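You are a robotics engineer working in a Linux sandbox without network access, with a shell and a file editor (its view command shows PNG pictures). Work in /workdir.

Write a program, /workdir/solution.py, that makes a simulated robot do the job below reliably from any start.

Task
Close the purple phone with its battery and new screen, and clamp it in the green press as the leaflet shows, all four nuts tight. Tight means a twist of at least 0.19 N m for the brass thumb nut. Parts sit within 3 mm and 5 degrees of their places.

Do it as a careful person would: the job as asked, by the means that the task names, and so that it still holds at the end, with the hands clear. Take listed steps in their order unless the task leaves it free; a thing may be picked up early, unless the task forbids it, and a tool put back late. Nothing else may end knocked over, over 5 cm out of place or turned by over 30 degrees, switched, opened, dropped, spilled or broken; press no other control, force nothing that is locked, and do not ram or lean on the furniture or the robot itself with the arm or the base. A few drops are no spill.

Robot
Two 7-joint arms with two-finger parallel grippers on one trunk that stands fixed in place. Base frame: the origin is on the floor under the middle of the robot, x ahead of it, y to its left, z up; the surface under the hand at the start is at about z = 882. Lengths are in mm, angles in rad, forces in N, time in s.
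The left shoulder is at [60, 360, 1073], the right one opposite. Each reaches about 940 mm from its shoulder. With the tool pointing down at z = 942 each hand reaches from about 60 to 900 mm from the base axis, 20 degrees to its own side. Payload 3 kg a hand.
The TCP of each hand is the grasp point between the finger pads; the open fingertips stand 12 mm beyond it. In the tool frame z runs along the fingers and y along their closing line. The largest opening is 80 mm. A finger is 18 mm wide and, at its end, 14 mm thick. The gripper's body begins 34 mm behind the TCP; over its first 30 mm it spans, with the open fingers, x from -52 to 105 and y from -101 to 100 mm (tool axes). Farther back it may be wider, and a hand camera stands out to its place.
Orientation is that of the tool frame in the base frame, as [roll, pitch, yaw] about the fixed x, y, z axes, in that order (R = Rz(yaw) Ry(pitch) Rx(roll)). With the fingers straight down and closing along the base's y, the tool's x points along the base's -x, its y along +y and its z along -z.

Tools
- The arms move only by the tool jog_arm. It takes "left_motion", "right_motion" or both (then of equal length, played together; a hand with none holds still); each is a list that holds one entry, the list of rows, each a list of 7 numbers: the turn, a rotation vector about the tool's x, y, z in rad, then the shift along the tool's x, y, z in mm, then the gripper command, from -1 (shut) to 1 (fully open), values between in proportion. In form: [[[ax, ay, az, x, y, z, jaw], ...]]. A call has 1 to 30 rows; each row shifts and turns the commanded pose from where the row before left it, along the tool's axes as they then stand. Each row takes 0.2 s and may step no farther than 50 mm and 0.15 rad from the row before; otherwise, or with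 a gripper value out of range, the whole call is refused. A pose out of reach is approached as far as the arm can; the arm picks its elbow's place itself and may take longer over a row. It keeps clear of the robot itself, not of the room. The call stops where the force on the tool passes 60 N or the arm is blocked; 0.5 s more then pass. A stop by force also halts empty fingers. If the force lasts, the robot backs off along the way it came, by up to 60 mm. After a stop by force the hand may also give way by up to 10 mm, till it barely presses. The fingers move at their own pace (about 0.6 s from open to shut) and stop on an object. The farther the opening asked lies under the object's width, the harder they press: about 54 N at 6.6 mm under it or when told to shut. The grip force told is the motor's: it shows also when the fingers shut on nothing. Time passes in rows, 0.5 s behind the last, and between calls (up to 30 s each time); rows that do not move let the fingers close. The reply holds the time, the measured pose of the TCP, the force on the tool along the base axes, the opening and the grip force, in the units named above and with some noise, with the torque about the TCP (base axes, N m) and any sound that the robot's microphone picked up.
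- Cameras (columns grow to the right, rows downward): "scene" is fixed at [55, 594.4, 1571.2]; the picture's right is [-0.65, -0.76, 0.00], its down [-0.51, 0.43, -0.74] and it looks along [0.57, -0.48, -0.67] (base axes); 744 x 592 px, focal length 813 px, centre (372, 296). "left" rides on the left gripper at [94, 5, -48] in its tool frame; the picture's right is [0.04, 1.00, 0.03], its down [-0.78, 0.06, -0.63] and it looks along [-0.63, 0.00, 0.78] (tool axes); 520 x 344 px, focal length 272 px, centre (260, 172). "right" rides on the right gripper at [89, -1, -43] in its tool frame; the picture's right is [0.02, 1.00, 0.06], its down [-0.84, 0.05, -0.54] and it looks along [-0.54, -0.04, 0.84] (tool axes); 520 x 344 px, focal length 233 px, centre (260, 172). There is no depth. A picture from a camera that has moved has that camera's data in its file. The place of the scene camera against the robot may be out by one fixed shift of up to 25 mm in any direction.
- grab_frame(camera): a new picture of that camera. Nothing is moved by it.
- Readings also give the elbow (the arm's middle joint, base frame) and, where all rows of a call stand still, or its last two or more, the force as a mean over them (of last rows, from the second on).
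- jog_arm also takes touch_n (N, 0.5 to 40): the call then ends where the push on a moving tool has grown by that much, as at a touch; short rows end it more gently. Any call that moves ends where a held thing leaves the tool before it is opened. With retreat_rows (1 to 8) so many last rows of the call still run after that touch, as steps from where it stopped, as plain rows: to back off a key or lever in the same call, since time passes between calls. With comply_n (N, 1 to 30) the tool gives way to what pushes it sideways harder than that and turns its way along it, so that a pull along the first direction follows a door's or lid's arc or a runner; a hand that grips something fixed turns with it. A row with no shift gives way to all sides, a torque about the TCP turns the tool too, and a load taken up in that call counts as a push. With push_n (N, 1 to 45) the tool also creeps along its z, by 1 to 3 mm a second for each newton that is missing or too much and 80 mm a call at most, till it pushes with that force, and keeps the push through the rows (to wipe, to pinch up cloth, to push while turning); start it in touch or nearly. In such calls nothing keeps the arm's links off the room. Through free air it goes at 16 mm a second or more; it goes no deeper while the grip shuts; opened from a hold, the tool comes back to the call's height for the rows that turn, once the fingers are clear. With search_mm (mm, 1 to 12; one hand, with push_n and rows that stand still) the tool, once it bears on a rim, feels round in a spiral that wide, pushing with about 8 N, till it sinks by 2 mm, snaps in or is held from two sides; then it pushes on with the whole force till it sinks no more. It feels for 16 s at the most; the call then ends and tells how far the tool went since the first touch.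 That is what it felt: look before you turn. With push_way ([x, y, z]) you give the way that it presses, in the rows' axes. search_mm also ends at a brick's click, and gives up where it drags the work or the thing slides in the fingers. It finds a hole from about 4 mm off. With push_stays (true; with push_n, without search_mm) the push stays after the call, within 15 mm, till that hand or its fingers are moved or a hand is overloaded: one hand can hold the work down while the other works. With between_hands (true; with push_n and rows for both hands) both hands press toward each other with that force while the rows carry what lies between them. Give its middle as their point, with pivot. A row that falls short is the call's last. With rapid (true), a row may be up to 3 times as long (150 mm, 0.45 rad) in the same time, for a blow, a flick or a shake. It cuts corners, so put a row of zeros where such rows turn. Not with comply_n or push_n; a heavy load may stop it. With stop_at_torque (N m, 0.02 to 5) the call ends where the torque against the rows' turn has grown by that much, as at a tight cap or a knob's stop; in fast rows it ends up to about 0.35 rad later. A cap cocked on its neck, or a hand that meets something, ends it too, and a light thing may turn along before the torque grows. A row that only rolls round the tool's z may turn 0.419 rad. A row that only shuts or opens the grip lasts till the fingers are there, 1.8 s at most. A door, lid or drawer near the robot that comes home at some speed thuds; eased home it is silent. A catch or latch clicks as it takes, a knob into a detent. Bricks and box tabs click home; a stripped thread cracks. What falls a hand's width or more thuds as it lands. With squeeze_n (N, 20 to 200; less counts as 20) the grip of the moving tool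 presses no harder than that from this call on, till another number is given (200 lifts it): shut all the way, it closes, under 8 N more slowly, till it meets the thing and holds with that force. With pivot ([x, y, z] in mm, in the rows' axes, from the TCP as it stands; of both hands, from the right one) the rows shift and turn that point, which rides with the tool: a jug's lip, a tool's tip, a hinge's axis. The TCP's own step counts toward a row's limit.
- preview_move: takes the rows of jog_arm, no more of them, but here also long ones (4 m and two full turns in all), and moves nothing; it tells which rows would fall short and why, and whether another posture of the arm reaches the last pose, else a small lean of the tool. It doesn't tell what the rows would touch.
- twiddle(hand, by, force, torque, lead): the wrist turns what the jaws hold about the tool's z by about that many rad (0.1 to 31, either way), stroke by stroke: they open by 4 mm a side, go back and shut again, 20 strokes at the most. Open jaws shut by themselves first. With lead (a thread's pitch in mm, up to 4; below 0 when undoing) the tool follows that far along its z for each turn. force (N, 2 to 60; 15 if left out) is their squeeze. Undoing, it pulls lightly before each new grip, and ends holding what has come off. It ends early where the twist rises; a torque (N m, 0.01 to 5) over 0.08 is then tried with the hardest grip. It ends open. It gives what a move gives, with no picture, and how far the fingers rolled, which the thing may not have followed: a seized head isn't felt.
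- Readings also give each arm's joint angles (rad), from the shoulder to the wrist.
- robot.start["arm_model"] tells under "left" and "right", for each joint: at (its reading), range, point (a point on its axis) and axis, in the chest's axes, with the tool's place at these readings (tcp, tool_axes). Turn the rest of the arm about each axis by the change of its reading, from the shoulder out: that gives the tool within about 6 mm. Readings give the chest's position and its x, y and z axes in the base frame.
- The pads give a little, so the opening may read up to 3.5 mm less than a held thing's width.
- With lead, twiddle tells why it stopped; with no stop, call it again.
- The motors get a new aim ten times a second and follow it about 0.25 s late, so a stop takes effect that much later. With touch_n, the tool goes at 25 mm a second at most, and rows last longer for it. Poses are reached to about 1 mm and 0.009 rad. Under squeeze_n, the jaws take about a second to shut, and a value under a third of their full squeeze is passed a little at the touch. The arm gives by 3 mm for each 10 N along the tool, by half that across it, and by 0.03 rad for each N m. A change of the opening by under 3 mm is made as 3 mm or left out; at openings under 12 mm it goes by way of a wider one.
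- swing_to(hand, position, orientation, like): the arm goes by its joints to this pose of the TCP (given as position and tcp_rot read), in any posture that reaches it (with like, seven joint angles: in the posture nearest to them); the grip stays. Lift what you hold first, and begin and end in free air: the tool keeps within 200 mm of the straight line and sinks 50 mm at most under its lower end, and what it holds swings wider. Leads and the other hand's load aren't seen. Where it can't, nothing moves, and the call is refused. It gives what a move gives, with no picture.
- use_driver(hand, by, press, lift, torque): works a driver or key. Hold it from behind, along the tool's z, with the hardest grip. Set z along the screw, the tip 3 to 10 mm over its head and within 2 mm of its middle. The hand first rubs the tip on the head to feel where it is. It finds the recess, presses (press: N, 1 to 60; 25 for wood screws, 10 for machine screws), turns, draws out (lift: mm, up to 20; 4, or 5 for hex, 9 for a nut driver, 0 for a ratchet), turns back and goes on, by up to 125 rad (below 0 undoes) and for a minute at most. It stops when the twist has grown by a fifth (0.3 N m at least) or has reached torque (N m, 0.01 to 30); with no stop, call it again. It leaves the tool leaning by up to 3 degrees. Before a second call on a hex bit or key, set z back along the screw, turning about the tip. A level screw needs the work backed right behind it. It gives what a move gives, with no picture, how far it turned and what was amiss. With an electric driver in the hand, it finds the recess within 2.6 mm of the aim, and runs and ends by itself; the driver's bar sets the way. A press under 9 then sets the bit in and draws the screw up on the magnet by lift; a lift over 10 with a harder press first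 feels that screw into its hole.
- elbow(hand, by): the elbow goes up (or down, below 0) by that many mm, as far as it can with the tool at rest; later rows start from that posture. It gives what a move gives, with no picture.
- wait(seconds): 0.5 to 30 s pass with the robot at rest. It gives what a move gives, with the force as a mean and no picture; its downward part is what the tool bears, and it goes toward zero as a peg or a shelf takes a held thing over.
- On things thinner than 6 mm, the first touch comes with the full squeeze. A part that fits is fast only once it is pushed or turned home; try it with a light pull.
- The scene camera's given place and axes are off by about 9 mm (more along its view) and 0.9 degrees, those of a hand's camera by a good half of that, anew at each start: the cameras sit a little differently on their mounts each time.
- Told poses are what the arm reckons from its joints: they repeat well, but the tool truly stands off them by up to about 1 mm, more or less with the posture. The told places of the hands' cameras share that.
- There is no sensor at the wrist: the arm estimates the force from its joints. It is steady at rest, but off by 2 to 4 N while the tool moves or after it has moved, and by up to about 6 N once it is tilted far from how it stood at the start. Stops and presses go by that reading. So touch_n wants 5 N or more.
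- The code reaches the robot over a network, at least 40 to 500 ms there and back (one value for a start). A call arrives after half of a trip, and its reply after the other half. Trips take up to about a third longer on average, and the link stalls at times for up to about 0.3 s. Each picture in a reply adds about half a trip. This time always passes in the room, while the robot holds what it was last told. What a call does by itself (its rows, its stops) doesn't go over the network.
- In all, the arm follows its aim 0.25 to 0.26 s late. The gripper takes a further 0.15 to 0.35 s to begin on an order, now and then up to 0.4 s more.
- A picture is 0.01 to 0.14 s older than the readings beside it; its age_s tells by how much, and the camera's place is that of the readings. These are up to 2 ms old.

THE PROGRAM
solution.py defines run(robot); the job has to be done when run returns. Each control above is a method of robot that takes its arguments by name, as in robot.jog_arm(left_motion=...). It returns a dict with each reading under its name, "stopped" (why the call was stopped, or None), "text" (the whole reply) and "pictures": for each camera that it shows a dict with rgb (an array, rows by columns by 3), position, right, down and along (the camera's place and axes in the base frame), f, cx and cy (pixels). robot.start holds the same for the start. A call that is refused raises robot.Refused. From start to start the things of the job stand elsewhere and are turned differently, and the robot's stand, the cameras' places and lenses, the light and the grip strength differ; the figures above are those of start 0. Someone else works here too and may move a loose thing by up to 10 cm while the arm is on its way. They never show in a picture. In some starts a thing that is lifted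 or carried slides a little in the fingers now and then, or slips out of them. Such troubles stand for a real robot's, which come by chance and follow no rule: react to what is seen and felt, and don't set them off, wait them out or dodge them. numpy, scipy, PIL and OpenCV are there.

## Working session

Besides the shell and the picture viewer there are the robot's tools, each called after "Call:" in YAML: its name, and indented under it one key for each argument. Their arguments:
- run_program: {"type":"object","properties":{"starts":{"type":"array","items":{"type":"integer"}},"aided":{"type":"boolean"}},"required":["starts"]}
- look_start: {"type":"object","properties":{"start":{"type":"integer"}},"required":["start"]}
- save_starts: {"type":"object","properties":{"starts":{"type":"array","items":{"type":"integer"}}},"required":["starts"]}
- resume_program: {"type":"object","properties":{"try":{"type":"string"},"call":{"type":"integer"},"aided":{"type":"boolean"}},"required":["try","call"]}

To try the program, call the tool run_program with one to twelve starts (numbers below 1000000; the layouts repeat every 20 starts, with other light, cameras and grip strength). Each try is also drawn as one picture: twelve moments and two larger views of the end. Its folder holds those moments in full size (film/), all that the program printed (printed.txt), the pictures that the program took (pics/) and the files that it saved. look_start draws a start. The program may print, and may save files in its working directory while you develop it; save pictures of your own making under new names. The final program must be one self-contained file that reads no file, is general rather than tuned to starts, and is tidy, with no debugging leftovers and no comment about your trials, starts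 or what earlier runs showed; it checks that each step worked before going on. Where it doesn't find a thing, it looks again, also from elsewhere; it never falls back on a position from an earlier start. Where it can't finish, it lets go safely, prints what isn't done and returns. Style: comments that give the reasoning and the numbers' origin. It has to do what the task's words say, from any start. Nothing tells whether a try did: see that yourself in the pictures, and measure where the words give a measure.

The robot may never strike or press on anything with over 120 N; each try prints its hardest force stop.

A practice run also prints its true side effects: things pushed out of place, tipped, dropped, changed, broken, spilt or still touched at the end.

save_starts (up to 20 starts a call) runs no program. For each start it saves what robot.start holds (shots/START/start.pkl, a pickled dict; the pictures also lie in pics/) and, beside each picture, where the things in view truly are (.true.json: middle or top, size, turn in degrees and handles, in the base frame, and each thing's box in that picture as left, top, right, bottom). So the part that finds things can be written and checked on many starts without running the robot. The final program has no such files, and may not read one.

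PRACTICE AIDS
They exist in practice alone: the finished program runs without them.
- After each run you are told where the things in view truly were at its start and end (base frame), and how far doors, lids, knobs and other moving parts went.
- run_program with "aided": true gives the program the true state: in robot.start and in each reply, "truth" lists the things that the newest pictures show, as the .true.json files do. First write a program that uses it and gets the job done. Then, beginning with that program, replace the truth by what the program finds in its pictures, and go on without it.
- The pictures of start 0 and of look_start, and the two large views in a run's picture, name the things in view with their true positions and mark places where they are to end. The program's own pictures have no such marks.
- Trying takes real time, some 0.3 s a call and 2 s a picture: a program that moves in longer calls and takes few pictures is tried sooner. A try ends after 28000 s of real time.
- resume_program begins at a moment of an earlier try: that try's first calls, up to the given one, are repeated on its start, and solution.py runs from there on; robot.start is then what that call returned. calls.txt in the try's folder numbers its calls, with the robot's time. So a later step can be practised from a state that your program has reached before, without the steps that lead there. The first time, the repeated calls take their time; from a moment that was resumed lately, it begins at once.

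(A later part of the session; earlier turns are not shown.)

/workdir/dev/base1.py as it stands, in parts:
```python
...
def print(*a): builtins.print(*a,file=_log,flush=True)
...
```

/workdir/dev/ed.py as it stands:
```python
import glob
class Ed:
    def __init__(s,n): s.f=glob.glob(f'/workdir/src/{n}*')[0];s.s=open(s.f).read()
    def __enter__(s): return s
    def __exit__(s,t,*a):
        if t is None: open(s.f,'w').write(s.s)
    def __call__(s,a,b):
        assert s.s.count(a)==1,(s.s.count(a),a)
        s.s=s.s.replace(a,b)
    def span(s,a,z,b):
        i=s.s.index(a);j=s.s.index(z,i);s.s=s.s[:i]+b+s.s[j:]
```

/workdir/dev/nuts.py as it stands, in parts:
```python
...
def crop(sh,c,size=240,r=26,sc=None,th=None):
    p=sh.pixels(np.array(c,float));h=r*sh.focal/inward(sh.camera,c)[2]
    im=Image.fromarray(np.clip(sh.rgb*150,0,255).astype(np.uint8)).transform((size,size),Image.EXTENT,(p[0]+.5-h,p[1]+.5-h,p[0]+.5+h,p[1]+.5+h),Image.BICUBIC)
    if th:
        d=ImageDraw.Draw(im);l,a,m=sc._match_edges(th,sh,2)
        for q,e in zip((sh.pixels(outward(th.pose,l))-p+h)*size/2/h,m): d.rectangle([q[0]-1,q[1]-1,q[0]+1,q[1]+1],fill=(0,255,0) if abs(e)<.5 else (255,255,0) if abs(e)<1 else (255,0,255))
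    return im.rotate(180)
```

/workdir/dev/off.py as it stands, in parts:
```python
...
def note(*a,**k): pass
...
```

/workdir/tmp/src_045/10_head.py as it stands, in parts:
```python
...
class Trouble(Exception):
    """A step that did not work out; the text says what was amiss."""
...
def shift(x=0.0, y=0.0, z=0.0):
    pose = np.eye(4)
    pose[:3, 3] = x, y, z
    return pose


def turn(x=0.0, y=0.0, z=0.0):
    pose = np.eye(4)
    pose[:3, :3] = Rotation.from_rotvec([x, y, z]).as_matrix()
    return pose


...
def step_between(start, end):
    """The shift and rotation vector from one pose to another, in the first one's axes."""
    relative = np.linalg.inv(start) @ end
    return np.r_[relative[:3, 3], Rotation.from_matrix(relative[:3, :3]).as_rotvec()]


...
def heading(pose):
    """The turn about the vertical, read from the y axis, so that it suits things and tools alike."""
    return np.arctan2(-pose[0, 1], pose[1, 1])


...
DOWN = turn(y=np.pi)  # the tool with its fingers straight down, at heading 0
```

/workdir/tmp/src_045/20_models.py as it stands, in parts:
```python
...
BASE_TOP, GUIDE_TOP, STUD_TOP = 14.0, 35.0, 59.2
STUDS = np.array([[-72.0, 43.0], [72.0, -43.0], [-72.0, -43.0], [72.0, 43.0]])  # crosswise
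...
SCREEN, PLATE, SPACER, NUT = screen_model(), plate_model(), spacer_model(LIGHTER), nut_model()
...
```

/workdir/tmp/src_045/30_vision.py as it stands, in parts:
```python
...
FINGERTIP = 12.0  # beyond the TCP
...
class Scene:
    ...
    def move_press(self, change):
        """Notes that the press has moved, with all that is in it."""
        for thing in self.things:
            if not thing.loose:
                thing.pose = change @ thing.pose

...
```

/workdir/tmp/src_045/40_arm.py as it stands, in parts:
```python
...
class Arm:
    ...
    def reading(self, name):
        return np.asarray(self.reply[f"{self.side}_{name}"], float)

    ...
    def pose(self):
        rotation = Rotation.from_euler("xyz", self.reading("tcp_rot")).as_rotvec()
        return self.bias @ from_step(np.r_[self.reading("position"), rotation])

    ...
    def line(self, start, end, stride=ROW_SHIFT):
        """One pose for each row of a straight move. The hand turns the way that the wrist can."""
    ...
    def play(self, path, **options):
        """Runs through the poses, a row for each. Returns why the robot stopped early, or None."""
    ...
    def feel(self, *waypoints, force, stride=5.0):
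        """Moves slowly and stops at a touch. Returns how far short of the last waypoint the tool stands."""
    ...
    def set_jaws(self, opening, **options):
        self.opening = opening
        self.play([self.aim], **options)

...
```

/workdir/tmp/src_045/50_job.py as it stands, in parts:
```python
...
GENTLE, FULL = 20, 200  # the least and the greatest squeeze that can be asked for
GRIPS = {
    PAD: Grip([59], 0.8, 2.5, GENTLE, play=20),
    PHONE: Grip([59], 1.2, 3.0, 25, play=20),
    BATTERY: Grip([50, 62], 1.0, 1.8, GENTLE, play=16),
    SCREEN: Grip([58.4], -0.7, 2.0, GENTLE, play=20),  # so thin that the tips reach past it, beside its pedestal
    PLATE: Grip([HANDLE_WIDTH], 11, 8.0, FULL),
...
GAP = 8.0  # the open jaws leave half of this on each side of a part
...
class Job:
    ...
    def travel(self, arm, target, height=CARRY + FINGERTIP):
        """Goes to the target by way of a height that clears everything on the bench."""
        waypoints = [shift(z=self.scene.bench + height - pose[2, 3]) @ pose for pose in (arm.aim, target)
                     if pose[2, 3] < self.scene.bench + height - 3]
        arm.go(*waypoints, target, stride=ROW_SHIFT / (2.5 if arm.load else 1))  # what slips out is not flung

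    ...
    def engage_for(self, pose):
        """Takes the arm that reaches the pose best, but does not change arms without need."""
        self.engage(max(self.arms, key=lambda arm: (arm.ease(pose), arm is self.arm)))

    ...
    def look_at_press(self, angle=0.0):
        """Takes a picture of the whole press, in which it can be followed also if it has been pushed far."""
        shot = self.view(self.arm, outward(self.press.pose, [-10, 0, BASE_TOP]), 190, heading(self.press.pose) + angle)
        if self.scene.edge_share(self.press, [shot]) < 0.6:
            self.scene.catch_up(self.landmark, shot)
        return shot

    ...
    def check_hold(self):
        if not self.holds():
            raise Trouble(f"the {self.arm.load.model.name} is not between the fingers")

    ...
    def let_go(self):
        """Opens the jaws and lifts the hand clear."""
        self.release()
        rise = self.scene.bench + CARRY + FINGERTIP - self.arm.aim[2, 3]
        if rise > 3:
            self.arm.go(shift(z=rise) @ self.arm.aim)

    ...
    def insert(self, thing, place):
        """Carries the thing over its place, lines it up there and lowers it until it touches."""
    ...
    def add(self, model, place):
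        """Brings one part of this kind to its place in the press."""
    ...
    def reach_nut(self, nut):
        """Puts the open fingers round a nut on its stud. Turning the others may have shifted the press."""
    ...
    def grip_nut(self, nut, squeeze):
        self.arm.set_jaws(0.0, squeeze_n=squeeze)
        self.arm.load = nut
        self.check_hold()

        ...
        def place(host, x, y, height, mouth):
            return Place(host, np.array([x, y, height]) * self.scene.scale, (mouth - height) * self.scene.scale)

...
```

View /workdir/tmp/a.png

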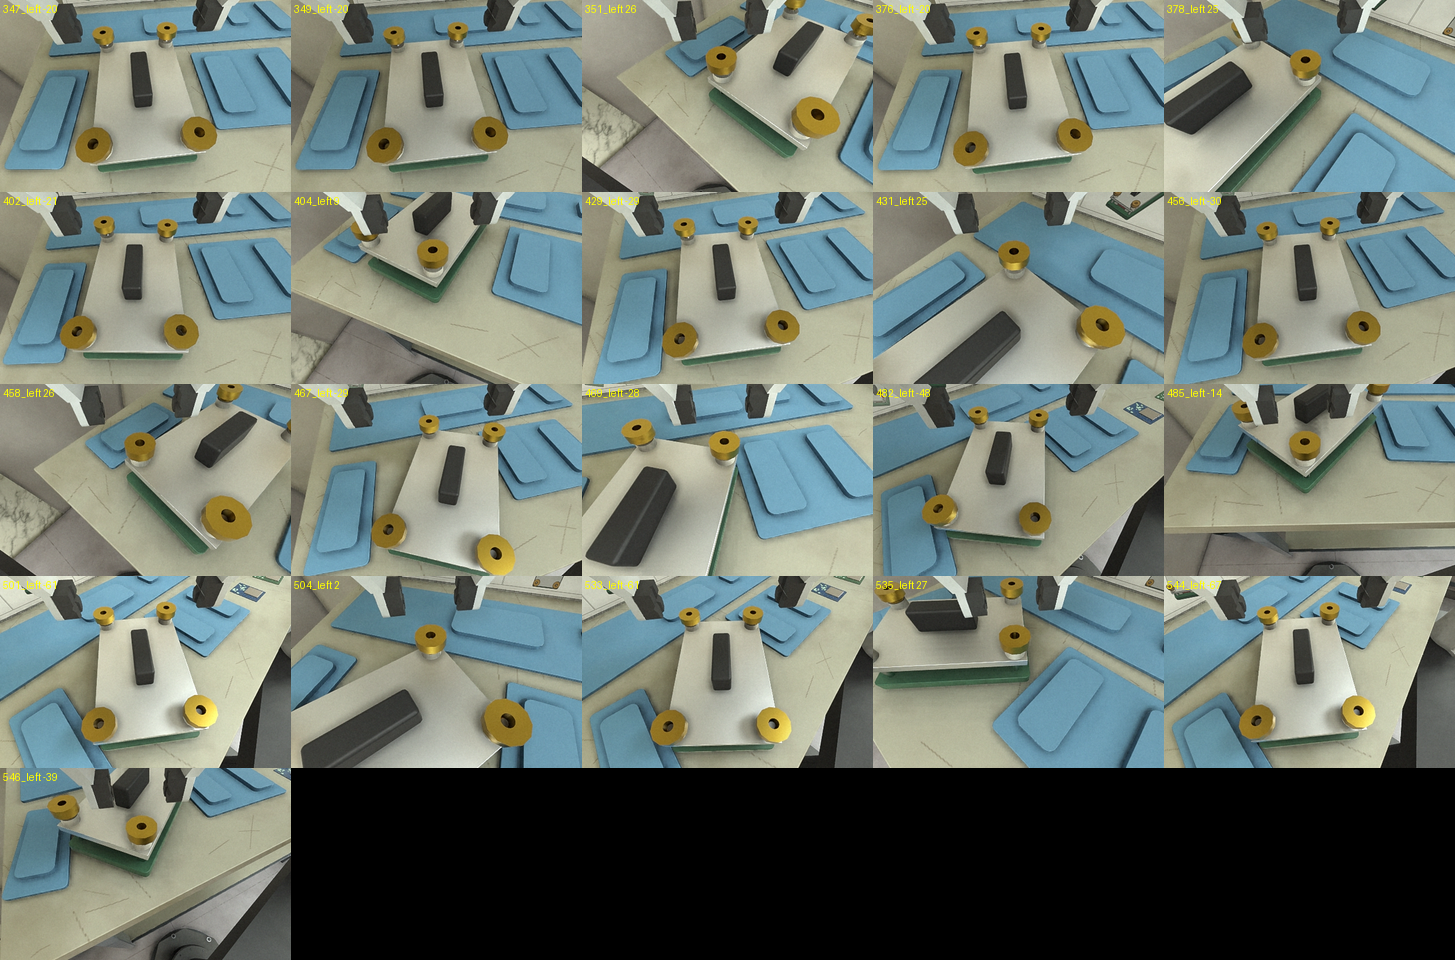

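```bash
cd /workdir && ls runs/045_start257/film; python -c "
from PIL import Image
im=Image.open('runs/045_start257/film.png');print(im.size)
w,h=im.size
im=im.crop((0,int(h*0.55),w,h));im.thumbnail((1500,900));import os
os.path.exists('tmp/b.png') and os.remove('tmp/b.png');im.save('tmp/b.png')"; grep -n "def move_press" -A14 src/30_vision.py; grep -n "def catch_up" -A22 src/30_vision.py; grep -n "def heading\|def unit\|def level_distance\|def wrap\|def step_between" -A5 src/10_head.py; grep -n "HANDLE_WIDTH\|^STUDS\|^PUSHED\|^MAT\b\|^MAT " src/*.py; sed -n 1,40p src/10_head.py
```

```text
00_0s.png
01_41s.png
02_69s.png
03_109s.png
04_161s.png
05_228s.png
06_289s.png
07_402s.png
08_564s.png
09_740s.png
10_821s.png
11_915s.png
(1280, 1000)
275:    def move_press(self, change):
276-        """Notes that the press has moved, with all that is in it."""
277-        for thing in self.things:
278-            if not thing.loose:
279-                thing.pose = change @ thing.pose
280-
281-    def catch_up(self, landmark, shot):
282-        """Follows the press by its landmark, if that has gone farther than it could by its play on the studs."""
283-        def starts():
284-            yield from ((known, NARROW), (known, WIDE))
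285-            for pose in self.candidates(landmark.model, shot, known[2, 3], 2, []):
286-                swing = wrap(heading(pose) - heading(known), landmark.model.symmetry)
287-                yield shift(*pose[:3, 3]) @ turn(z=swing) @ shift(*-known[:3, 3]) @ known, WIDE
288-
289-        known, best, least = landmark.pose, landmark.pose, 0.55
281:    def catch_up(self, landmark, shot):
282-        """Follows the press by its landmark, if that has gone farther than it could by its play on the studs."""
283-        def starts():
284-            yield from ((known, NARROW), (known, WIDE))
285-            for pose in self.candidates(landmark.model, shot, known[2, 3], 2, []):
286-                swing = wrap(heading(pose) - heading(known), landmark.model.symmetry)
287-                yield shift(*pose[:3, 3]) @ turn(z=swing) @ shift(*-known[:3, 3]) @ known, WIDE
288-
289-        known, best, least = landmark.pose, landmark.pose, 0.55
290-        for start, reaches in starts():
291-            self.move_press(start @ np.linalg.inv(landmark.pose))
292-            share = self.fit(landmark, [shot], PUSHED, reaches)
293-            if share > least:
294-                best, least = landmark.pose, share + 0.05
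295-            landmark.pose = start
296-            if share > 0.75:
297-                break
298-        step = step_between(known, best)
299-        note("  caught", landmark.model.name, least - 0.05, step * [1, 1, 1, 1e3, 1e3, 1e3], level=1)
300-        far = np.hypot(*step[:2]) + abs(step[5]) * landmark.model.length / 2 > 3.5
301-        self.move_press((best if far else known) @ np.linalg.inv(landmark.pose))
302-
303-    def edge_share(self, thing, shots):
47:def step_between(start, end):
48-    """The shift and rotation vector from one pose to another, in the first one's axes."""
49-    relative = np.linalg.inv(start) @ end
50-    return np.r_[relative[:3, 3], Rotation.from_matrix(relative[:3, :3]).as_rotvec()]
51-
52-
--
62:def unit(vectors):
63-    return vectors / (np.linalg.norm(vectors, axis=-1, keepdims=True) + 1e-9)
64-
65-
66:def wrap(angle, period=2 * np.pi):
67-    return (angle + period / 2) % period - period / 2
68-
69-
70:def heading(pose):
71-    """The turn about the vertical, read from the y axis, so that it suits things and tools alike."""
72-    return np.arctan2(-pose[0, 1], pose[1, 1])
73-
74-
75-def tilt(pose):
--
79:def level_distance(one, other):
80-    return np.linalg.norm(one[:2, 3] - other[:2, 3])
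81-
82-
83-DOWN = turn(y=np.pi)  # the tool with its fingers straight down, at heading 0
84-
src/20_models.py:81:MAT, PEDESTAL = 5.0, 12.0  # the small parts lie on a mat, each flat one on a pedestal of its own
src/20_models.py:83:STUDS = np.array([[-72.0, 43.0], [72.0, -43.0], [-72.0, -43.0], [72.0, 43.0]])  # crosswise
src/20_models.py:85:HANDLE_WIDTH, HANDLE_TOP = 19.8, 34.0
src/20_models.py:158:    model.block(0, 0, 63.5, HANDLE_WIDTH, 7.7, HANDLE_TOP, corner=3.2, bevel=3.2, tint=DARKER)
src/30_vision.py:113:PUSHED = np.array([8, 8, 0.02, 0.0001, 0.0001, 0.08])
src/50_job.py:20:    PLATE: Grip([HANDLE_WIDTH], 11, 8.0, FULL),
"""Closes the phone and clamps it in the screen press, in the leaflet's order.

Pad, phone, battery, screen, pad, pressure plate, four spacers, four thumb nuts.
The phone's green board and the screen's blue tab go to the press's yellow mark,
the battery's gold contact toward the phone's blue board.

The fits are about half a millimetre, while the told place of a hand camera is
off by 5 mm. So each hand first calibrates its camera on the press. After that
a thing is found by its colours and measured by fitting the edges of its model:
before the grip, in the hand just over its place, and after it is let go.

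Poses are 4 x 4 matrices; lengths are in mm, angles in rad.
"""
import contextlib

import cv2
import numpy as np
from scipy.spatial.transform import Rotation


class Trouble(Exception):
    """A step that did not work out; the text says what was amiss."""


# ---------------------------------------------------------------- geometry

UP = np.array([0.0, 0.0, 1.0])


def shift(x=0.0, y=0.0, z=0.0):
    pose = np.eye(4)
    pose[:3, 3] = x, y, z
    return pose


def turn(x=0.0, y=0.0, z=0.0):
    pose = np.eye(4)
    pose[:3, :3] = Rotation.from_rotvec([x, y, z]).as_matrix()
    return pose
```

View /workdir/tmp/b.png

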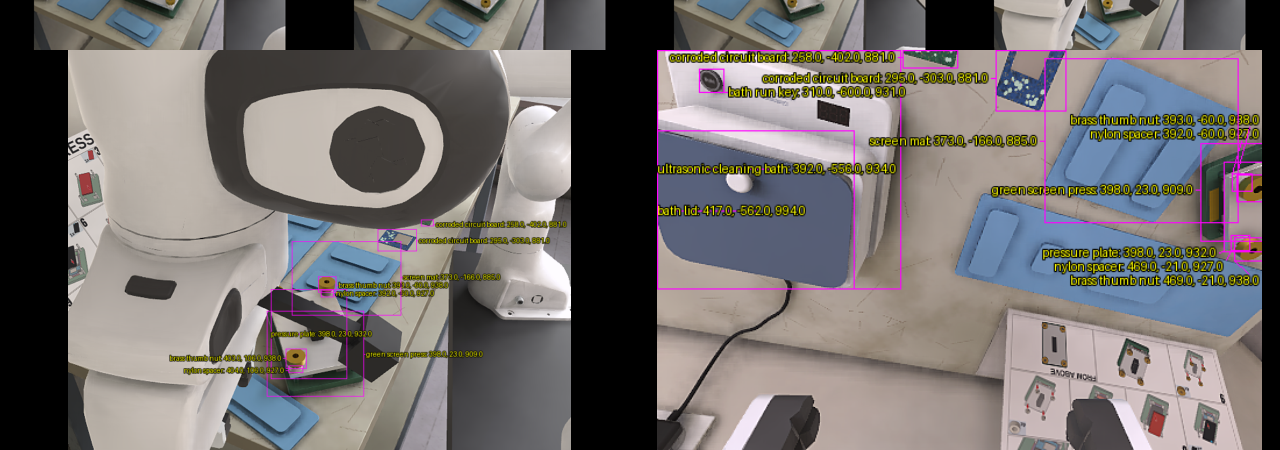

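```bash
cd /workdir && cat > tmp/e.py <<'E'
import sys;sys.path.insert(0,'dev')
from ed import Ed
with Ed(50) as r:
    r('''        """Puts the open fingers round a nut on its stud. Turning the others may have shifted the press."""
        self.engage_for(nut.pose)
        self.look_at_press()
''','''        """Puts the open fingers round a nut on its stud."""
        self.engage_for(nut.pose)
''')
    r('''    def grip_nut(self, nut, squeeze):
        self.arm.set_jaws(0.0, squeeze_n=squeeze)
        self.arm.load = nut
        self.check_hold()
''','''    def take_hold(self, thing, squeeze):
        self.arm.set_jaws(0.0, squeeze_n=squeeze)
        self.arm.load = thing
        self.check_hold()
''')
    r('self.grip_nut(nut, GENTLE)','self.take_hold(nut, GENTLE)')
    r('self.grip_nut(nut, FULL)','self.take_hold(nut, FULL)')
    r('''    def clamp(self, nuts):
        """Takes the nuts crosswise, round after round, so that the plate goes down evenly, until all stay tight."""
        pending, high, failures = list(nuts), list(nuts), 0
''','''    def slide_press(self, home):
        """Slides the press along the bench by the plate's handle. Lifting would open it while the nuts are slack."""
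        self.engage_for(home)
        arm, plate, change = self.arm, self.landmark, home @ np.linalg.inv(self.press.pose)
        hold = plate.pose @ shift(z=GRIPS[PLATE].tips + FINGERTIP) @ DOWN
        arm.opening = plate.span + 2 * GAP
        self.travel(arm, shift(z=30) @ hold)
        if arm.feel(hold, force=10) > GRIPS[PLATE].spare:
            raise Trouble("the fingers do not get round the plate's handle")
        self.take_hold(plate, FULL)
        before = arm.pose
        stopped = arm.play(arm.line(arm.aim, change @ arm.aim, 2.0), touch_n=30)
        note("  slid", stopped, step_between(before, arm.pose) * [1, 1, 1, 1e3, 1e3, 1e3], arm.reading("ft_force"), arm.torque, arm.width, truth=self.press)
        self.scene.move_press(shift(*arm.pose[:2, 3]) @ turn(z=heading(arm.pose) - heading(before))
                              @ shift(*-before[:2, 3]))
        self.let_go()

    def keep_press(self, home):
        """The press may turn along with a tight nut. It is brought back at a third of what counts as out of place."""
        def at_home():
            self.look_at_press()
            step = step_between(home, self.press.pose)
            note("  home", step * [1, 1, 1, 1e3, 1e3, 1e3], truth=self.press)
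            return np.hypot(*step[:2]) < 17 and abs(step[5]) < 0.17

        for _ in range(2):
            if at_home():
                return True
            self.slide_press(home)
        return at_home()

    def clamp(self, nuts, home):
        """Takes the nuts crosswise, round after round, so that the plate goes down evenly, until all stay tight."""
        pending, high, failures = list(nuts), list(nuts), 0
''')
    r('''                self.let_go()
                self.reach_nut(nut)
''','''                self.let_go()
                self.keep_press(home)
                self.reach_nut(nut)
''')
    r('''        self.clamp([self.add(NUT, place(press, x, y, STUD_TOP - 0.5, STUD_TOP)) for x, y in STUDS])
''','''        nuts = [self.add(NUT, place(press, x, y, STUD_TOP - 0.5, STUD_TOP)) for x, y in STUDS]
        home = press.pose
        self.clamp(nuts, home)
        self.let_go()
        if not self.keep_press(home):
            raise Trouble("the clamped press could not be slid back to where it stood")
''')
    r('print(f"Not done, the phone is not clamped: {trouble}.")','print(f"Not done, nor any later step: {trouble}.")')
E
python tmp/e.py && python build.py && cat build.py && cat dev/res.sh && cat dev/sm.sh dev/ends.py
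```

```text
1700 lines
import glob,re,sys
src=''.join(open(f).read().rstrip('\n')+'\n\n\n' for f in sorted(glob.glob('/workdir/src/*.py'))).rstrip('\n')+'\n'
if 'final' in sys.argv: src=re.sub(r'(?m)^ *note\(.*\n','',src)
else:
    src+=open('/workdir/dev/wrap.py').read()
    for f in sys.argv[1:]: src+='\n'+open(f).read()
compile(src,'s','exec');open('/workdir/solution.py','w').write(src);print(len(src.split('\n')),'lines')
#!/bin/bash
# res.sh RUN:CALL[,RUN:CALL...] [extra dev files]; CALL must be a move
cd /workdir; sed "s/RUNNAME/$1/" dev/x_res.py > tmp/x_res.py; python build.py tmp/x_res.py ${@:2}
#!/bin/bash
# summary of a batch
for d in /workdir/runs/$1*; do echo "== $(basename $d): $(cat $d/printed.txt | cut -c1-150)"; grep "TROUBLE\|CRASH\|aside\|  gone\|handed\|INJECT\|^[0-9]* [0-9]*   STOP" $d/log.txt | cut -c1-${W:-140} | head -${N:-10}
awk '$3=="down" && $4>3.5 {printf "%s down %s; ",$1,$4} $3=="pull" && $4>0.4 {printf "%s pull %s; ",$1,$4} $3=="NUT"{n=$4} $3=="twist" && $4>0.19{printf "%s:%s@%s ",n,$4,$5} END{print ""}' $d/log.txt; done
"""the last true pose of every part against the press, less what it should be"""
import sys,re;sys.path.insert(0,'dev')
from t31 import *
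Z=dict(pad=(17,33.3),phone=(23.9,),battery=(24.8,),screen=(29,),plate=(53.2,),spacer=(48.2,),nut=(59.2,))
for d in sorted(sum((glob.glob('runs/'+p+'*') for p in sys.argv[1:]),[])):
    if not os.path.exists(d+'/rec.pkl') or 'all four' not in open(d+'/printed.txt').read(): continue
    R=load(d);got={};p0=None
    for m in range(len(R)):
        P=[t for t in R[m][2].get('truth') or [] if t['name'].endswith('press')]
        if P: p0=P[0];break
    if not p0: continue
    last=None
    for m in range(len(R)-1,len(R)-60,-1):
        T=R[m][2].get('truth') or [];P=[t for t in T if t['name'].endswith('press')]
        if not P: continue
        p=P[0];last=last or p;a=np.radians(p['yaw']);M=np.array([[np.cos(a),np.sin(a)],[-np.sin(a),np.cos(a)]]);s=p['size'][0]/176
        for t in T:
            k=t['name'].split()[-1]
            if k in Z and 'yaw' in t:
                xy=M@np.subtract(t['centre'],p['centre'])[:2];z=t['centre'][2]-p['centre'][2]+29.6*s
                i=int(np.argmin([abs(z-q*s) for q in Z[k]]));want=np.sign(xy)*[72,43] if k in('spacer','nut') else np.array([10.5*(k=='battery'),0])
                got.setdefault((k,i,tuple(want)),(np.linalg.norm(xy-want*s),z-Z[k][i]*s,max(t['tilt'] if t['tilt']<90 else 180-t['tilt'],0 if k in('spacer','nut') else abs((t['yaw']-p['yaw']+90)%180-90))))
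    o=[]
    for k in Z:
        v=np.array([g for q,g in got.items() if q[0]==k])
        o.append('%s%d %.1f %+.1f %d'%(k[:3],len(v),v[:,0].max(),v[np.abs(v[:,1]).argmax(),1],v[:,2].max()) if len(v) else k[:3]+' -')
    print(d[5:8],d[14:],' | '.join(o),'| press %d mm %d deg'%(np.linalg.norm(np.subtract(last['centre'],p0['centre'])),w(last['yaw']-p0['yaw'])))
```

```bash
cd /workdir; grep -c "keep_press" solution.py src/50_job.py; ls runs | tail -2
```

```text
solution.py:3
src/50_job.py:3
045_start258
045_start259
```

Call:
run_program:
  starts: [257,215]
  aided: true

```text
start 257: the program ran to its end; ended at 939 s after 545 calls; force stops 0; side effects: none; picture: runs/046_start257/film.png
truly, at the start (base frame, mm): green screen press middle [401.0, 19.0, 909.0], turned -13.0 degrees; red press pad middle [363.0, -204.0, 893.0], turned -16.0 degrees; open purple phone middle [437.0, 140.0, 895.0], turned -20.0 degrees; pouch battery middle [521.0, -247.0, 893.0], turned -29.0 degrees; replacement screen middle [389.0, -113.0, 892.0], turned -16.0 degrees; red press pad middle [504.0, -324.0, 894.0], turned -15.0 degrees; pressure plate middle [557.0, -116.0, 908.0], turned -161.0 degrees; nylon spacer middle [524.0, 0.0, 888.0], turned -21.0 degrees; nylon spacer middle [672.0, 94.0, 888.0], turned -160.0 degrees; nylon spacer middle [644.0, -21.0, 888.0], turned 55.0 degrees; nylon spacer middle [625.0, 92.0, 888.0], turned -66.0 degrees; brass thumb nut middle [618.0, 50.0, 891.0], turned -27.0 degrees; brass thumb nut middle [580.0, 4.0, 891.0], turned -179.0 degrees; brass thumb nut middle [563.0, 109.0, 891.0], turned 108.0 degrees; brass thumb nut middle [555.0, 50.0, 891.0], turned -161.0 degrees; bath lid middle [417.0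, -562.0, 994.0], turned to -0.0 degrees (shut 0.0, open 105.0)
truly, at the end (base frame, mm): green screen press middle [403.0, 18.0, 909.0], turned -14.0 degrees; pressure plate middle [403.0, 18.0, 932.0], turned 166.0 degrees; nylon spacer middle [482.0, 43.0, 927.0], turned -164.0 degrees; nylon spacer middle [463.0, -40.0, 927.0], turned 45.0 degrees; nylon spacer middle [324.0, -6.0, 927.0], turned -38.0 degrees; brass thumb nut middle [483.0, 43.0, 938.0], turned -67.0 degrees; brass thumb nut middle [463.0, -40.0, 938.0], turned 118.0 degrees; brass thumb nut middle [324.0, -6.0, 938.0], turned -41.0 degrees; brass thumb nut middle [344.0, 77.0, 938.0], turned 92.0 degrees; bath lid middle [417.0, -562.0, 994.0], turned to -0.0 degrees (shut 0.0, open 105.0); ultrasonic cleaning bath middle [392.0, -556.0, 934.0], turned -103.0 degrees; corroded circuit board middle [295.0, -303.0, 881.0], turned 74.0 degrees; corroded circuit board middle [258.0, -402.0, 881.0], turned 78.0 degrees; bath run key middle [310.0, -600.0, 931.0], slid to -0.0 (shut 0.0, open 2.0); screen mat middle [364.0, -181.0, 885.0], turned -108.0 degrees; phone mat middle [437.0, 141.0, 885.0], turned -111.0 degrees
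truly, parts that move: bath lid turns from 0 (shut) to 105 (open) degrees: -0 at the start, -0 to -0 on the way, -0 at the end; bath run key slides from 0 (shut) to 2 (open) mm: -0 at the start, -0 to -0 on the way, -0 at the end
The phone is closed and clamped, all four nuts are tight.

start 215: the program ran to its end; ended at 1162 s after 624 calls; force stops 0; side effects: none; picture: runs/046_start215/film.png
truly, at the start (base frame, mm): green screen press middle [430.0, -12.0, 901.0], turned -19.0 degrees; red press pad middle [374.0, -211.0, 888.0], turned -2.0 degrees; open purple phone middle [470.0, 119.0, 889.0], turned -2.0 degrees; pouch battery middle [559.0, -273.0, 887.0], turned -11.0 degrees; replacement screen middle [377.0, -122.0, 886.0], turned -2.0 degrees; red press pad middle [544.0, -354.0, 888.0], turned -11.0 degrees; pressure plate middle [585.0, -140.0, 901.0], turned -101.0 degrees; nylon spacer middle [656.0, 72.0, 882.0], turned 165.0 degrees; nylon spacer middle [676.0, 10.0, 882.0], turned -130.0 degrees; nylon spacer middle [549.0, 11.0, 882.0], turned -105.0 degrees; nylon spacer middle [579.0, -30.0, 882.0], turned 172.0 degrees; brass thumb nut middle [617.0, 28.0, 885.0], turned 79.0 degrees; brass thumb nut middle [621.0, -14.0, 885.0], turned -107.0 degrees; brass thumb nut middle [585.0, 92.0, 885.0], turned 54.0 degrees; brass thumb nut middle [566.0, 38.0, 885.0], turned -38.0 degrees; phone mat middle [470.0, 119.0, 879.0], turned -92.0 degrees
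truly, at the end (base frame, mm): green screen press middle [422.0, -13.0, 901.0], turned -24.0 degrees; red press pad middle [422.0, -13.0, 889.0], turned -24.0 degrees; open purple phone middle [422.0, -13.0, 896.0], turned -24.0 degrees; pouch battery middle [431.0, -17.0, 896.0], turned -24.0 degrees; replacement screen middle [421.0, -13.0, 900.0], turned -24.0 degrees; red press pad middle [421.0, -13.0, 904.0], turned -24.0 degrees; pressure plate middle [421.0, -13.0, 923.0], turned 156.0 degrees; nylon spacer middle [499.0, -4.0, 918.0], turned -145.0 degrees; nylon spacer middle [376.0, 50.0, 918.0], turned -157.0 degrees; nylon spacer middle [466.0, -77.0, 918.0], turned -62.0 degrees; brass thumb nut middle [499.0, -3.0, 928.0], turned -87.0 degrees; brass thumb nut middle [467.0, -76.0, 928.0], turned 129.0 degrees; brass thumb nut middle [345.0, -23.0, 928.0], turned 106.0 degrees; brass thumb nut middle [377.0, 50.0, 928.0], turned 157.0 degrees; bath lid middle [450.0, -579.0, 988.0], turned to -0.0 degrees (shut 0.0, open 105.0); corroded circuit board middle [306.0, -374.0, 875.0], turned 125.0 degrees
truly, parts that move: bath lid turns from 0 (shut) to 105 (open) degrees: -0 at the start, -0 to -0 on the way, -0 at the end
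The phone is closed and clamped, all four nuts are tight.
```

```bash
cd /workdir && for s in 257 215; do grep "NUT \|home\|slid\|twist\|TROUBLE\|STOP" runs/046_start$s/log.txt | cut -c1-170; python dev/t31.py 046_start$s | cut -c1-150 | tail -32; done; python dev/ends.py 046
```

```text
.48 75   STOP stopped in row 15 (right hand): the force on the tool changed by as much as was asked; the commanded pose now lies on the row's line, as far along as 
.88 135   STOP stopped in row 12 (right hand): the force on the tool changed by as much as was asked; the commanded pose now lies on the row's line, as far along as 
162 252 TROUBLE the spacer is not where it was
292 471 NUT 0
294 473   home [0.0 0.0 -0.0 0.0 0.0 -0.0] TRUE 403 18 879 h-14 t0
316 525 NUT 1
319 532   home [0.6 -1.5 -0.0 -0.0 0.0 -0.0] TRUE 403 17 879 h-13 t0
.340 582   STOP stopped in row 12 (left hand): the torque grew by the amount asked; the commanded pose is now the measured one
341 583 NUT 2
344 589   home [6.1 8.3 -0.0 -1.4 -0.4 -205.9] TRUE 412 24 879 h-25 t0
348 597   slid None [3.9 -9.6 -0.3 0.1 0.1 -206.0] [-0.5 1.9 3.5] -0.30 19.80 TRUE 404 18 879 h-13 t0
352 601   home [0.3 -0.3 -0.0 -0.6 -0.2 0.0] TRUE 404 18 879 h-13 t0
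374 651 NUT 3
378 660   home [-0.8 -5.4 -0.0 -0.6 -0.2 -37.5] TRUE 402 13 879 h-16 t0
.399 710   STOP stopped in row 11 (left hand): the torque grew by the amount asked; the commanded pose is now the measured one
400 711 NUT 0
403 716   home [-11.9 17.8 -0.0 -1.4 -0.6 -382.6] TRUE 397 38 879 h-36 t0
407 726   slid None [-17.7 -12.1 0.0 1.2 4.9 -378.0] [-1.1 0.4 1.3] -0.06 19.80 TRUE 404 18 879 h-13 t0
411 730   home [0.0 0.1 -0.0 -0.1 -0.0 -4.6] TRUE 404 18 879 h-13 t0
.416 739   STOP stopped in row 3 (left hand): the torque grew by the amount asked; the commanded pose is now the measured one
.418 743   twist 0.14 4.53 TRUE 344 76 931 h90 t0
422 750   twist 0.24 4.56 TRUE 344 77 931 h80 t0
.425 755   STOP stopped in row 4 (left hand): the torque grew by the amount asked; the commanded pose is now the measured one
427 759   twist 0.28 4.59 TRUE 345 77 931 h73 t0
.430 762   STOP stopped in row 3 (left hand): the torque grew by the amount asked; the commanded pose is now the measured one
.432 767   twist 0.16 4.60 TRUE 345 78 931 h69 t0
.435 771   STOP stopped in row 4 (left hand): the torque grew by the amount asked; the commanded pose is now the measured one
437 774   twist 0.38 4.61 TRUE 346 78 931 h65 t0
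.440 778   STOP stopped in row 3 (left hand): the torque grew by the amount asked; the commanded pose is now the measured one
442 782   twist 0.21 4.62 TRUE 346 79 931 h62 t0
443 782 NUT 1
446 785   home [-29.9 -27.2 0.1 -2.3 -0.8 -529.9] TRUE 368 -2 879 h-44 t0
450 796   slid None [-11.5 38.3 0.3 -2.7 0.8 -532.0] [-3.1 1.8 7.2] -0.27 19.80 TRUE 404 19 879 h-13 t0
454 801   home [-0.3 -0.1 -0.0 -0.4 -0.1 2.1] TRUE 404 19 879 h-13 t0
.459 808   STOP stopped in row 3 (left hand): the torque grew by the amount asked; the commanded pose is now the measured one
461 811   twist 0.37 4.42 TRUE 463 -39 931 h116 t0
.464 815   STOP stopped in row 4 (left hand): the torque grew by the amount asked; the commanded pose is now the measured one
466 818   twist 0.42 4.43 TRUE 462 -39 931 h111 t0
467 819 NUT 2
470 822   home [3.5 9.1 -0.1 -0.4 -0.1 -116.5] TRUE 410 26 879 h-20 t0
.475 829   STOP stopped in row 3 (left hand): the torque grew by the amount asked; the commanded pose is now the measured one
.477 833   twist 0.15 4.56 TRUE 327 11 931 h-52 t0
.480 837   STOP stopped in row 3 (left hand): the torque grew by the amount asked; the commanded pose is now the measured one
482 840   twist 0.29 4.57 TRUE 327 11 931 h-57 t0
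.485 844   STOP stopped in row 3 (left hand): the torque grew by the amount asked; the commanded pose is now the measured one
487 847   twist 0.38 4.59 TRUE 327 13 931 h-62 t0
488 848 NUT 3
491 851   home [8.8 -9.4 -0.1 -1.8 -0.6 -378.2] TRUE 410 6 879 h-35 t0
495 858   slid None [11.9 5.3 0.2 2.5 -0.0 -373.0] [1.3 1.2 2.4] -0.15 19.80 TRUE 403 18 879 h-14 t0
499 863   home [-0.5 -0.0 -0.0 -0.4 -0.1 -5.2] TRUE 403 18 879 h-14 t0
.504 871   STOP stopped in row 4 (left hand): the torque grew by the amount asked; the commanded pose is now the measured one
506 875   twist 0.33 4.33 TRUE 483 43 931 h-64 t0
.509 879   STOP stopped in row 4 (left hand): the torque grew by the amount asked; the commanded pose is now the measured one
511 883   twist 0.41 4.35 TRUE 484 42 931 h-72 t0
512 884 NUT 0
515 887   home [-1.8 4.7 -0.0 -0.4 -0.1 -72.4] TRUE 403 23 879 h-18 t0
521 898   twist 0.29 4.65 TRUE 348 86 931 h78 t0
.524 902   STOP stopped in row 4 (left hand): the torque grew by the amount asked; the commanded pose is now the measured one
526 906   twist 0.27 4.67 TRUE 349 86 931 h70 t0
.529 909   STOP stopped in row 3 (left hand): the torque grew by the amount asked; the commanded pose is now the measured one
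531 913   twist 0.50 4.69 TRUE 350 86 931 h65 t0
535 916   home [-23.4 -17.2 0.1 -2.0 -0.7 -467.2] TRUE 377 7 879 h-40 t0
539 926   slid None [-12.6 25.0 -0.2 -1.3 -2.7 -461.0] [-4.1 0.6 -0.5] 0.02 19.80 TRUE 403 18 879 h-14 t0
543 931   home [-0.7 -0.7 -0.0 -0.3 -0.1 -6.2] TRUE 403 18 879 h-14 t0
046_start257 55.0
(0, 0) 504 S tw 0.36 g0.23 [7, 17, 38, 5, 2] rel 4 pl 0 [-1.  1. 21.] dz 0.0
(0, 0) 509 S tw 0.40 g0.26 [2, 9, 41, 0, 1] rel 4 pl 4 [-0. -3. 16.] dz 0.1
(0, 1) 459 S tw 0.39 g0.15 [-4, 18, 37, 0, -2] rel 2 pl 2 [ 0. -1. 17.] dz -0.1
(0, 1) 464 S tw 0.40 g0.23 [-2, 8, 41, -1, 1] rel 0 pl 5 [-0. -1. 16.] dz 0.1
(1, 0) 416 S tw 0.16 g0.20 [-2, 11, 17, 3, 1] rel 0 pl 4 [-2.  5. 22.] dz 0.0
(1, 0) 421 - tw 0.35 g0.33 [1, -1, 20, -4, -15] rel 0 pl 10 [ 4. -3.  7.] dz -0.3
(1, 0) 425 S tw 0.22 g0.33 [-15, -21, 10, -18, -12] rel 0 pl 7 [-2.  3. 19.] dz -0.1
(1, 0) 430 S tw 0.11 g0.24 [-12, -3, 11, -5, 0] rel 1 pl 3 [ 2. -3. 14.] dz 0.0
(1, 0) 435 S tw 0.34 g0.33 [0, -10, 31, -7, -3] rel 0 pl 4 [ 5. -4. 16.] dz -0.1
(1, 0) 440 S tw 0.17 g0.33 [-3, -3, 19, -2, 2] rel 0 pl 3 [ 3. -3. 15.] dz -0.1
(1, 0) 520 - tw 0.26 g0.33 [12, -5, 32, 3, 6] rel -1 pl 11 [-1.  5. 22.] dz -0.1
(1, 0) 524 S tw 0.24 g0.33 [6, 5, 22, -5, -2] rel 1 pl 7 [-0.  4. 21.] dz -0.1
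(1, 0) 529 S tw 0.53 g0.15 [-2, 16, 51, 1, -2] rel 0 pl 5 [ 1.  4. 21.] dz 0.0
(1, 1) 475 S tw 0.27 g0.24 [8, 17, 17, 2, -10] rel 0 pl 5 [-0. -4. 15.] dz 0.1
(1, 1) 480 S tw 0.23 g0.17 [-10, 6, 17, -12, -6] rel 0 pl 5 [-1.  2. 14.] dz -0.2
(1, 1) 485 S tw 0.43 g0.26 [-6, 1, 30, -8, -13] rel 0 pl 5 [ 1.  0. 18.] dz -0.1
.86 126   STOP stopped in row 12 (right hand): the force on the tool changed by as much as was asked; the commanded pose now lies on the row's line, as far along as 
.104 155   STOP stopped in row 8 (right hand): the force on the tool changed by as much as was asked; the commanded pose now lies on the row's line, as far along as t
.149 229   STOP stopped in row 12 (right hand): the force on the tool changed by as much as was asked; the commanded pose now lies on the row's line, as far along as 
299 469 NUT 0
301 471   home [0.0 -0.0 0.0 -0.0 0.0 0.0] TRUE 428 -11 873 h-18 t0
324 526 NUT 1
327 529   home [-2.6 -0.5 0.0 0.0 -0.0 -0.0] TRUE 428 -11 873 h-18 t0
349 584 NUT 2
352 587   home [-2.1 2.1 -0.0 -0.0 0.0 24.9] TRUE 428 -10 873 h-17 t0
375 644 NUT 3
378 647   home [-2.4 1.2 -0.0 0.0 0.0 24.9] TRUE 428 -10 873 h-17 t0
400 705 NUT 0
403 708   home [-2.4 1.8 -0.0 0.0 0.0 24.9] TRUE 428 -10 873 h-17 t0
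.410 728   twist 0.03 4.73 TRUE 376 48 922 h-45 t0
.413 738   STOP stopped in row 28 (right hand): the torque grew by the amount asked; the commanded pose is now the measured one
.415 740   twist 0.02 4.91 TRUE 376 48 922 h-109 t0
.419 746   twist 0.00 4.94 TRUE 376 48 922 h-120 t0
.423 757   twist 0.02 5.12 TRUE 376 48 922 h174 t0
424 758 NUT 1
427 761   home [-2.5 1.7 -0.0 0.0 0.0 24.9] TRUE 428 -10 873 h-17 t0
.434 780   twist 0.05 4.73 TRUE 480 -67 922 h-111 t0
.437 790   STOP stopped in row 26 (right hand): the torque grew by the amount asked; the commanded pose is now the measured one
.439 793   twist 0.06 4.90 TRUE 480 -66 922 h-170 t0
.442 798   STOP stopped in row 6 (right hand): the torque grew by the amount asked; the commanded pose is now the measured one
.444 802   twist 0.13 4.93 TRUE 480 -67 922 h179 t0
448 809   twist 0.26 4.96 TRUE 480 -67 922 h167 t0
449 809 NUT 2
452 813   home [-2.4 2.1 -0.0 0.0 0.0 24.9] TRUE 428 -9 873 h-17 t0
.459 835   twist 0.01 4.74 TRUE 352 -28 923 h38 t0
.463 848   twist 0.00 4.92 TRUE 352 -28 922 h-27 t0
.467 862   twist -0.01 5.10 TRUE 352 -28 922 h-93 t0
468 863 NUT 3
471 866   home [-3.0 1.2 -0.0 0.0 0.0 24.9] TRUE 428 -9 873 h-17 t0
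.478 886   twist -0.02 4.73 TRUE 503 10 922 h67 t0
.482 896   twist 0.01 4.92 TRUE 503 11 922 h2 t0
.486 907   twist 0.10 5.10 TRUE 503 11 922 h-63 t0
487 908 NUT 0
490 911   home [-3.0 2.8 -0.0 0.0 0.0 24.9] TRUE 428 -8 873 h-17 t0
.495 923   STOP stopped in row 3 (right hand): the torque grew by the amount asked; the commanded pose is now the measured one
497 927   twist 0.42 5.14 TRUE 375 50 922 h169 t0
498 928 NUT 1
501 935   home [-3.7 2.5 -0.0 0.0 -0.0 24.9] TRUE 427 -8 873 h-17 t0
.506 946   STOP stopped in row 4 (right hand): the torque grew by the amount asked; the commanded pose is now the measured one
.508 950   twist 0.16 4.98 TRUE 479 -65 922 h160 t0
.511 954   STOP stopped in row 4 (right hand): the torque grew by the amount asked; the commanded pose is now the measured one
513 957   twist 0.36 4.99 TRUE 479 -66 922 h155 t0
.516 960   STOP stopped in row 4 (right hand): the torque grew by the amount asked; the commanded pose is now the measured one
518 964   twist 0.23 5.01 TRUE 478 -67 922 h151 t0
.521 968   STOP stopped in row 7 (right hand): the torque grew by the amount asked; the commanded pose is now the measured one
523 972   twist 0.45 5.04 TRUE 477 -68 922 h137 t0
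524 972 NUT 2
527 978   home [-4.4 2.0 -0.0 0.0 -0.0 -4.9] TRUE 427 -9 873 h-19 t0
.533 998   twist 0.02 5.29 TRUE 351 -25 922 h-161 t0
.537 1010   twist 0.11 5.47 TRUE 350 -25 922 h134 t0
541 1016   twist 0.25 5.50 TRUE 350 -25 922 h123 t0
.544 1020   STOP stopped in row 4 (right hand): the torque grew by the amount asked; the commanded pose is now the measured one
.546 1023   twist 0.10 5.51 TRUE 349 -25 922 h118 t0
547 1024 NUT 3
550 1028   home [-4.6 1.2 -0.0 0.0 -0.0 -4.9] TRUE 425 -9 873 h-19 t0
.555 1040   STOP stopped in row 5 (right hand): the torque grew by the amount asked; the commanded pose is now the measured one
.557 1044   twist 0.18 5.12 TRUE 502 7 922 h-72 t0
.560 1047   STOP stopped in row 4 (right hand): the torque grew by the amount asked; the commanded pose is now the measured one
562 1050   twist 0.27 5.14 TRUE 502 7 922 h-75 t0
.565 1053   STOP stopped in row 3 (right hand): the torque grew by the amount asked; the commanded pose is now the measured one
.567 1056   twist 0.17 5.15 TRUE 502 7 922 h-79 t0
.570 1060   STOP stopped in row 3 (right hand): the torque grew by the amount asked; the commanded pose is now the measured one
572 1064   twist 0.41 5.16 TRUE 502 6 922 h-83 t0
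573 1064 NUT 0
576 1071   home [-4.8 1.7 -0.0 0.0 -0.0 -4.9] TRUE 426 -10 873 h-19 t0
.581 1083   STOP stopped in row 3 (right hand): the torque grew by the amount asked; the commanded pose is now the measured one
.583 1086   twist 0.08 5.15 TRUE 376 50 922 h163 t0
.586 1090   STOP stopped in row 3 (right hand): the torque grew by the amount asked; the commanded pose is now the measured one
588 1093   twist 0.50 5.16 TRUE 376 50 922 h159 t0
589 1094 NUT 1
592 1101   home [-7.7 -2.7 -0.0 0.0 -0.0 -71.8] TRUE 422 -12 873 h-23 t0
.598 1114   STOP stopped in row 3 (right hand): the torque grew by the amount asked; the commanded pose is now the measured one
600 1117   twist 0.25 5.06 TRUE 468 -75 922 h129 t0
601 1118 NUT 2
604 1125   home [-7.2 -2.3 -0.0 0.0 -0.0 -71.8] TRUE 422 -12 873 h-23 t0
.610 1139   STOP stopped in row 3 (right hand): the torque grew by the amount asked; the commanded pose is now the measured one
612 1142   twist 0.20 5.52 TRUE 345 -23 922 h110 t0
.615 1145   STOP stopped in row 3 (right hand): the torque grew by the amount asked; the commanded pose is now the measured one
617 1148   twist 0.55 5.53 TRUE 345 -23 922 h106 t0
622 1157   home [-7.8 -2.3 -0.0 0.0 -0.0 -71.8] TRUE 422 -13 873 h-24 t0
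046_start215 66.3
(0, 0) 481 - tw 0.17 g0.31 [11, 13, 25, 24, 8] rel 65 pl 0 [ 0. -2. 13.] dz 0.0
(0, 0) 555 S tw 0.26 g0.33 [-1, -5, 41, 23, 15] rel 7 pl 0 [ 2. -1. 11.] dz -0.1
(0, 0) 560 S tw 0.29 g0.33 [15, -16, 41, 14, 12] rel 3 pl 0 [ 2.  3. 12.] dz 0.0
(0, 0) 565 S tw 0.14 g0.30 [12, 15, 26, 9, 12] rel 4 pl 0 [ 1. -0. 13.] dz 0.0
(0, 0) 570 S tw 0.39 g0.33 [12, -1, 36, -5, -3] rel 4 pl 0 [ 1. -1. 15.] dz 0.0
(0, 1) 437 S tw 0.12 g0.24 [6, 15, 12, 6, 0] rel 59 pl 0 [-3. -3. 16.] dz -0.2
(0, 1) 442 S tw 0.12 g0.32 [0, 1, 17, 4, 5] rel 11 pl 0 [ 5.  0. 14.] dz -0.1
(0, 1) 447 - tw 0.25 g0.33 [5, 2, 25, -1, 0] rel 12 pl 0 [ 2.  0. 12.] dz 0.0
(0, 1) 506 S tw 0.14 g0.28 [15, 20, 22, 6, 8] rel 8 pl 0 [ 5.  1. 12.] dz 0.0
(0, 1) 511 S tw 0.40 g0.33 [8, -6, 35, -1, -5] rel 4 pl 1 [-6. -4. 18.] dz -0.2
(0, 1) 516 S tw 0.21 g0.26 [-5, 2, 30, 7, 9] rel 4 pl 0 [ 3.  2. 11.] dz 0.0
(0, 1) 521 S tw 0.48 g0.33 [9, 8, 61, 16, 13] rel 13 pl 1 [-2. -2. 15.] dz 0.0
(0, 1) 598 S tw 0.20 g0.33 [5, -2, 33, 8, 13] rel 4 pl 0 [ 2. -3. 15.] dz -0.1
(1, 0) 413 S tw 0.02 g0.33 [-9, -10, 1, -1, -1] rel 64 pl 0 [ 0.  1. 14.] dz -0.2
(1, 0) 495 S tw 0.43 g0.33 [9, 8, 33, -9, -10] rel 5 pl 0 [-2. -0. 18.] dz 0.0
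(1, 0) 581 S tw 0.07 g0.33 [6, -1, 22, 14, 15] rel 2 pl 2 [-0. -3. 15.] dz -0.1
(1, 0) 586 S tw 0.54 g0.33 [15, 5, 48, -2, -6] rel 2 pl 2 [-1. -4. 15.] dz -0.1
(1, 1) 536 - tw 0.15 g0.32 [9, 10, 26, 15, 11] rel 65 pl 0 [-0. -4. 20.] dz -0.2
(1, 1) 540 - tw 0.25 g0.33 [11, 11, 23, -2, -2] rel 11 pl 0 [-3.  0. 15.] dz -0.1
(1, 1) 544 S tw 0.15 g0.30 [-2, 1, 29, 19, 14] rel 5 pl 0 [-2. -6. 20.] dz -0.3
(1, 1) 610 S tw 0.14 g0.32 [3, 4, 27, 7, 13] rel 3 pl 1 [-2. -5. 18.] dz -0.1
(1, 1) 615 S tw 0.57 g0.15 [13, 35, 58, 3, 1] rel 4 pl 0 [-3.  3. 16.] dz -0.2
046 215 pad2 1.0 -0.4 0 | pho1 0.0 +0.3 0 | bat1 0.1 -0.6 0 | scr1 1.0 -0.4 0 | pla1 1.0 +0.1 0 | spa4 1.4 -0.2 0 | nut4 0.7 -0.4 0 | press 8 mm -5 deg
046 257 pad2 0.0 -0.7 0 | pho1 0.0 -0.3 0 | bat1 0.5 -0.2 0 | scr1 1.0 -0.4 0 | pla1 0.0 -0.5 0 | spa4 1.2 -0.5 0 | nut4 1.2 -0.4 0 | press 2 mm -1 deg
```

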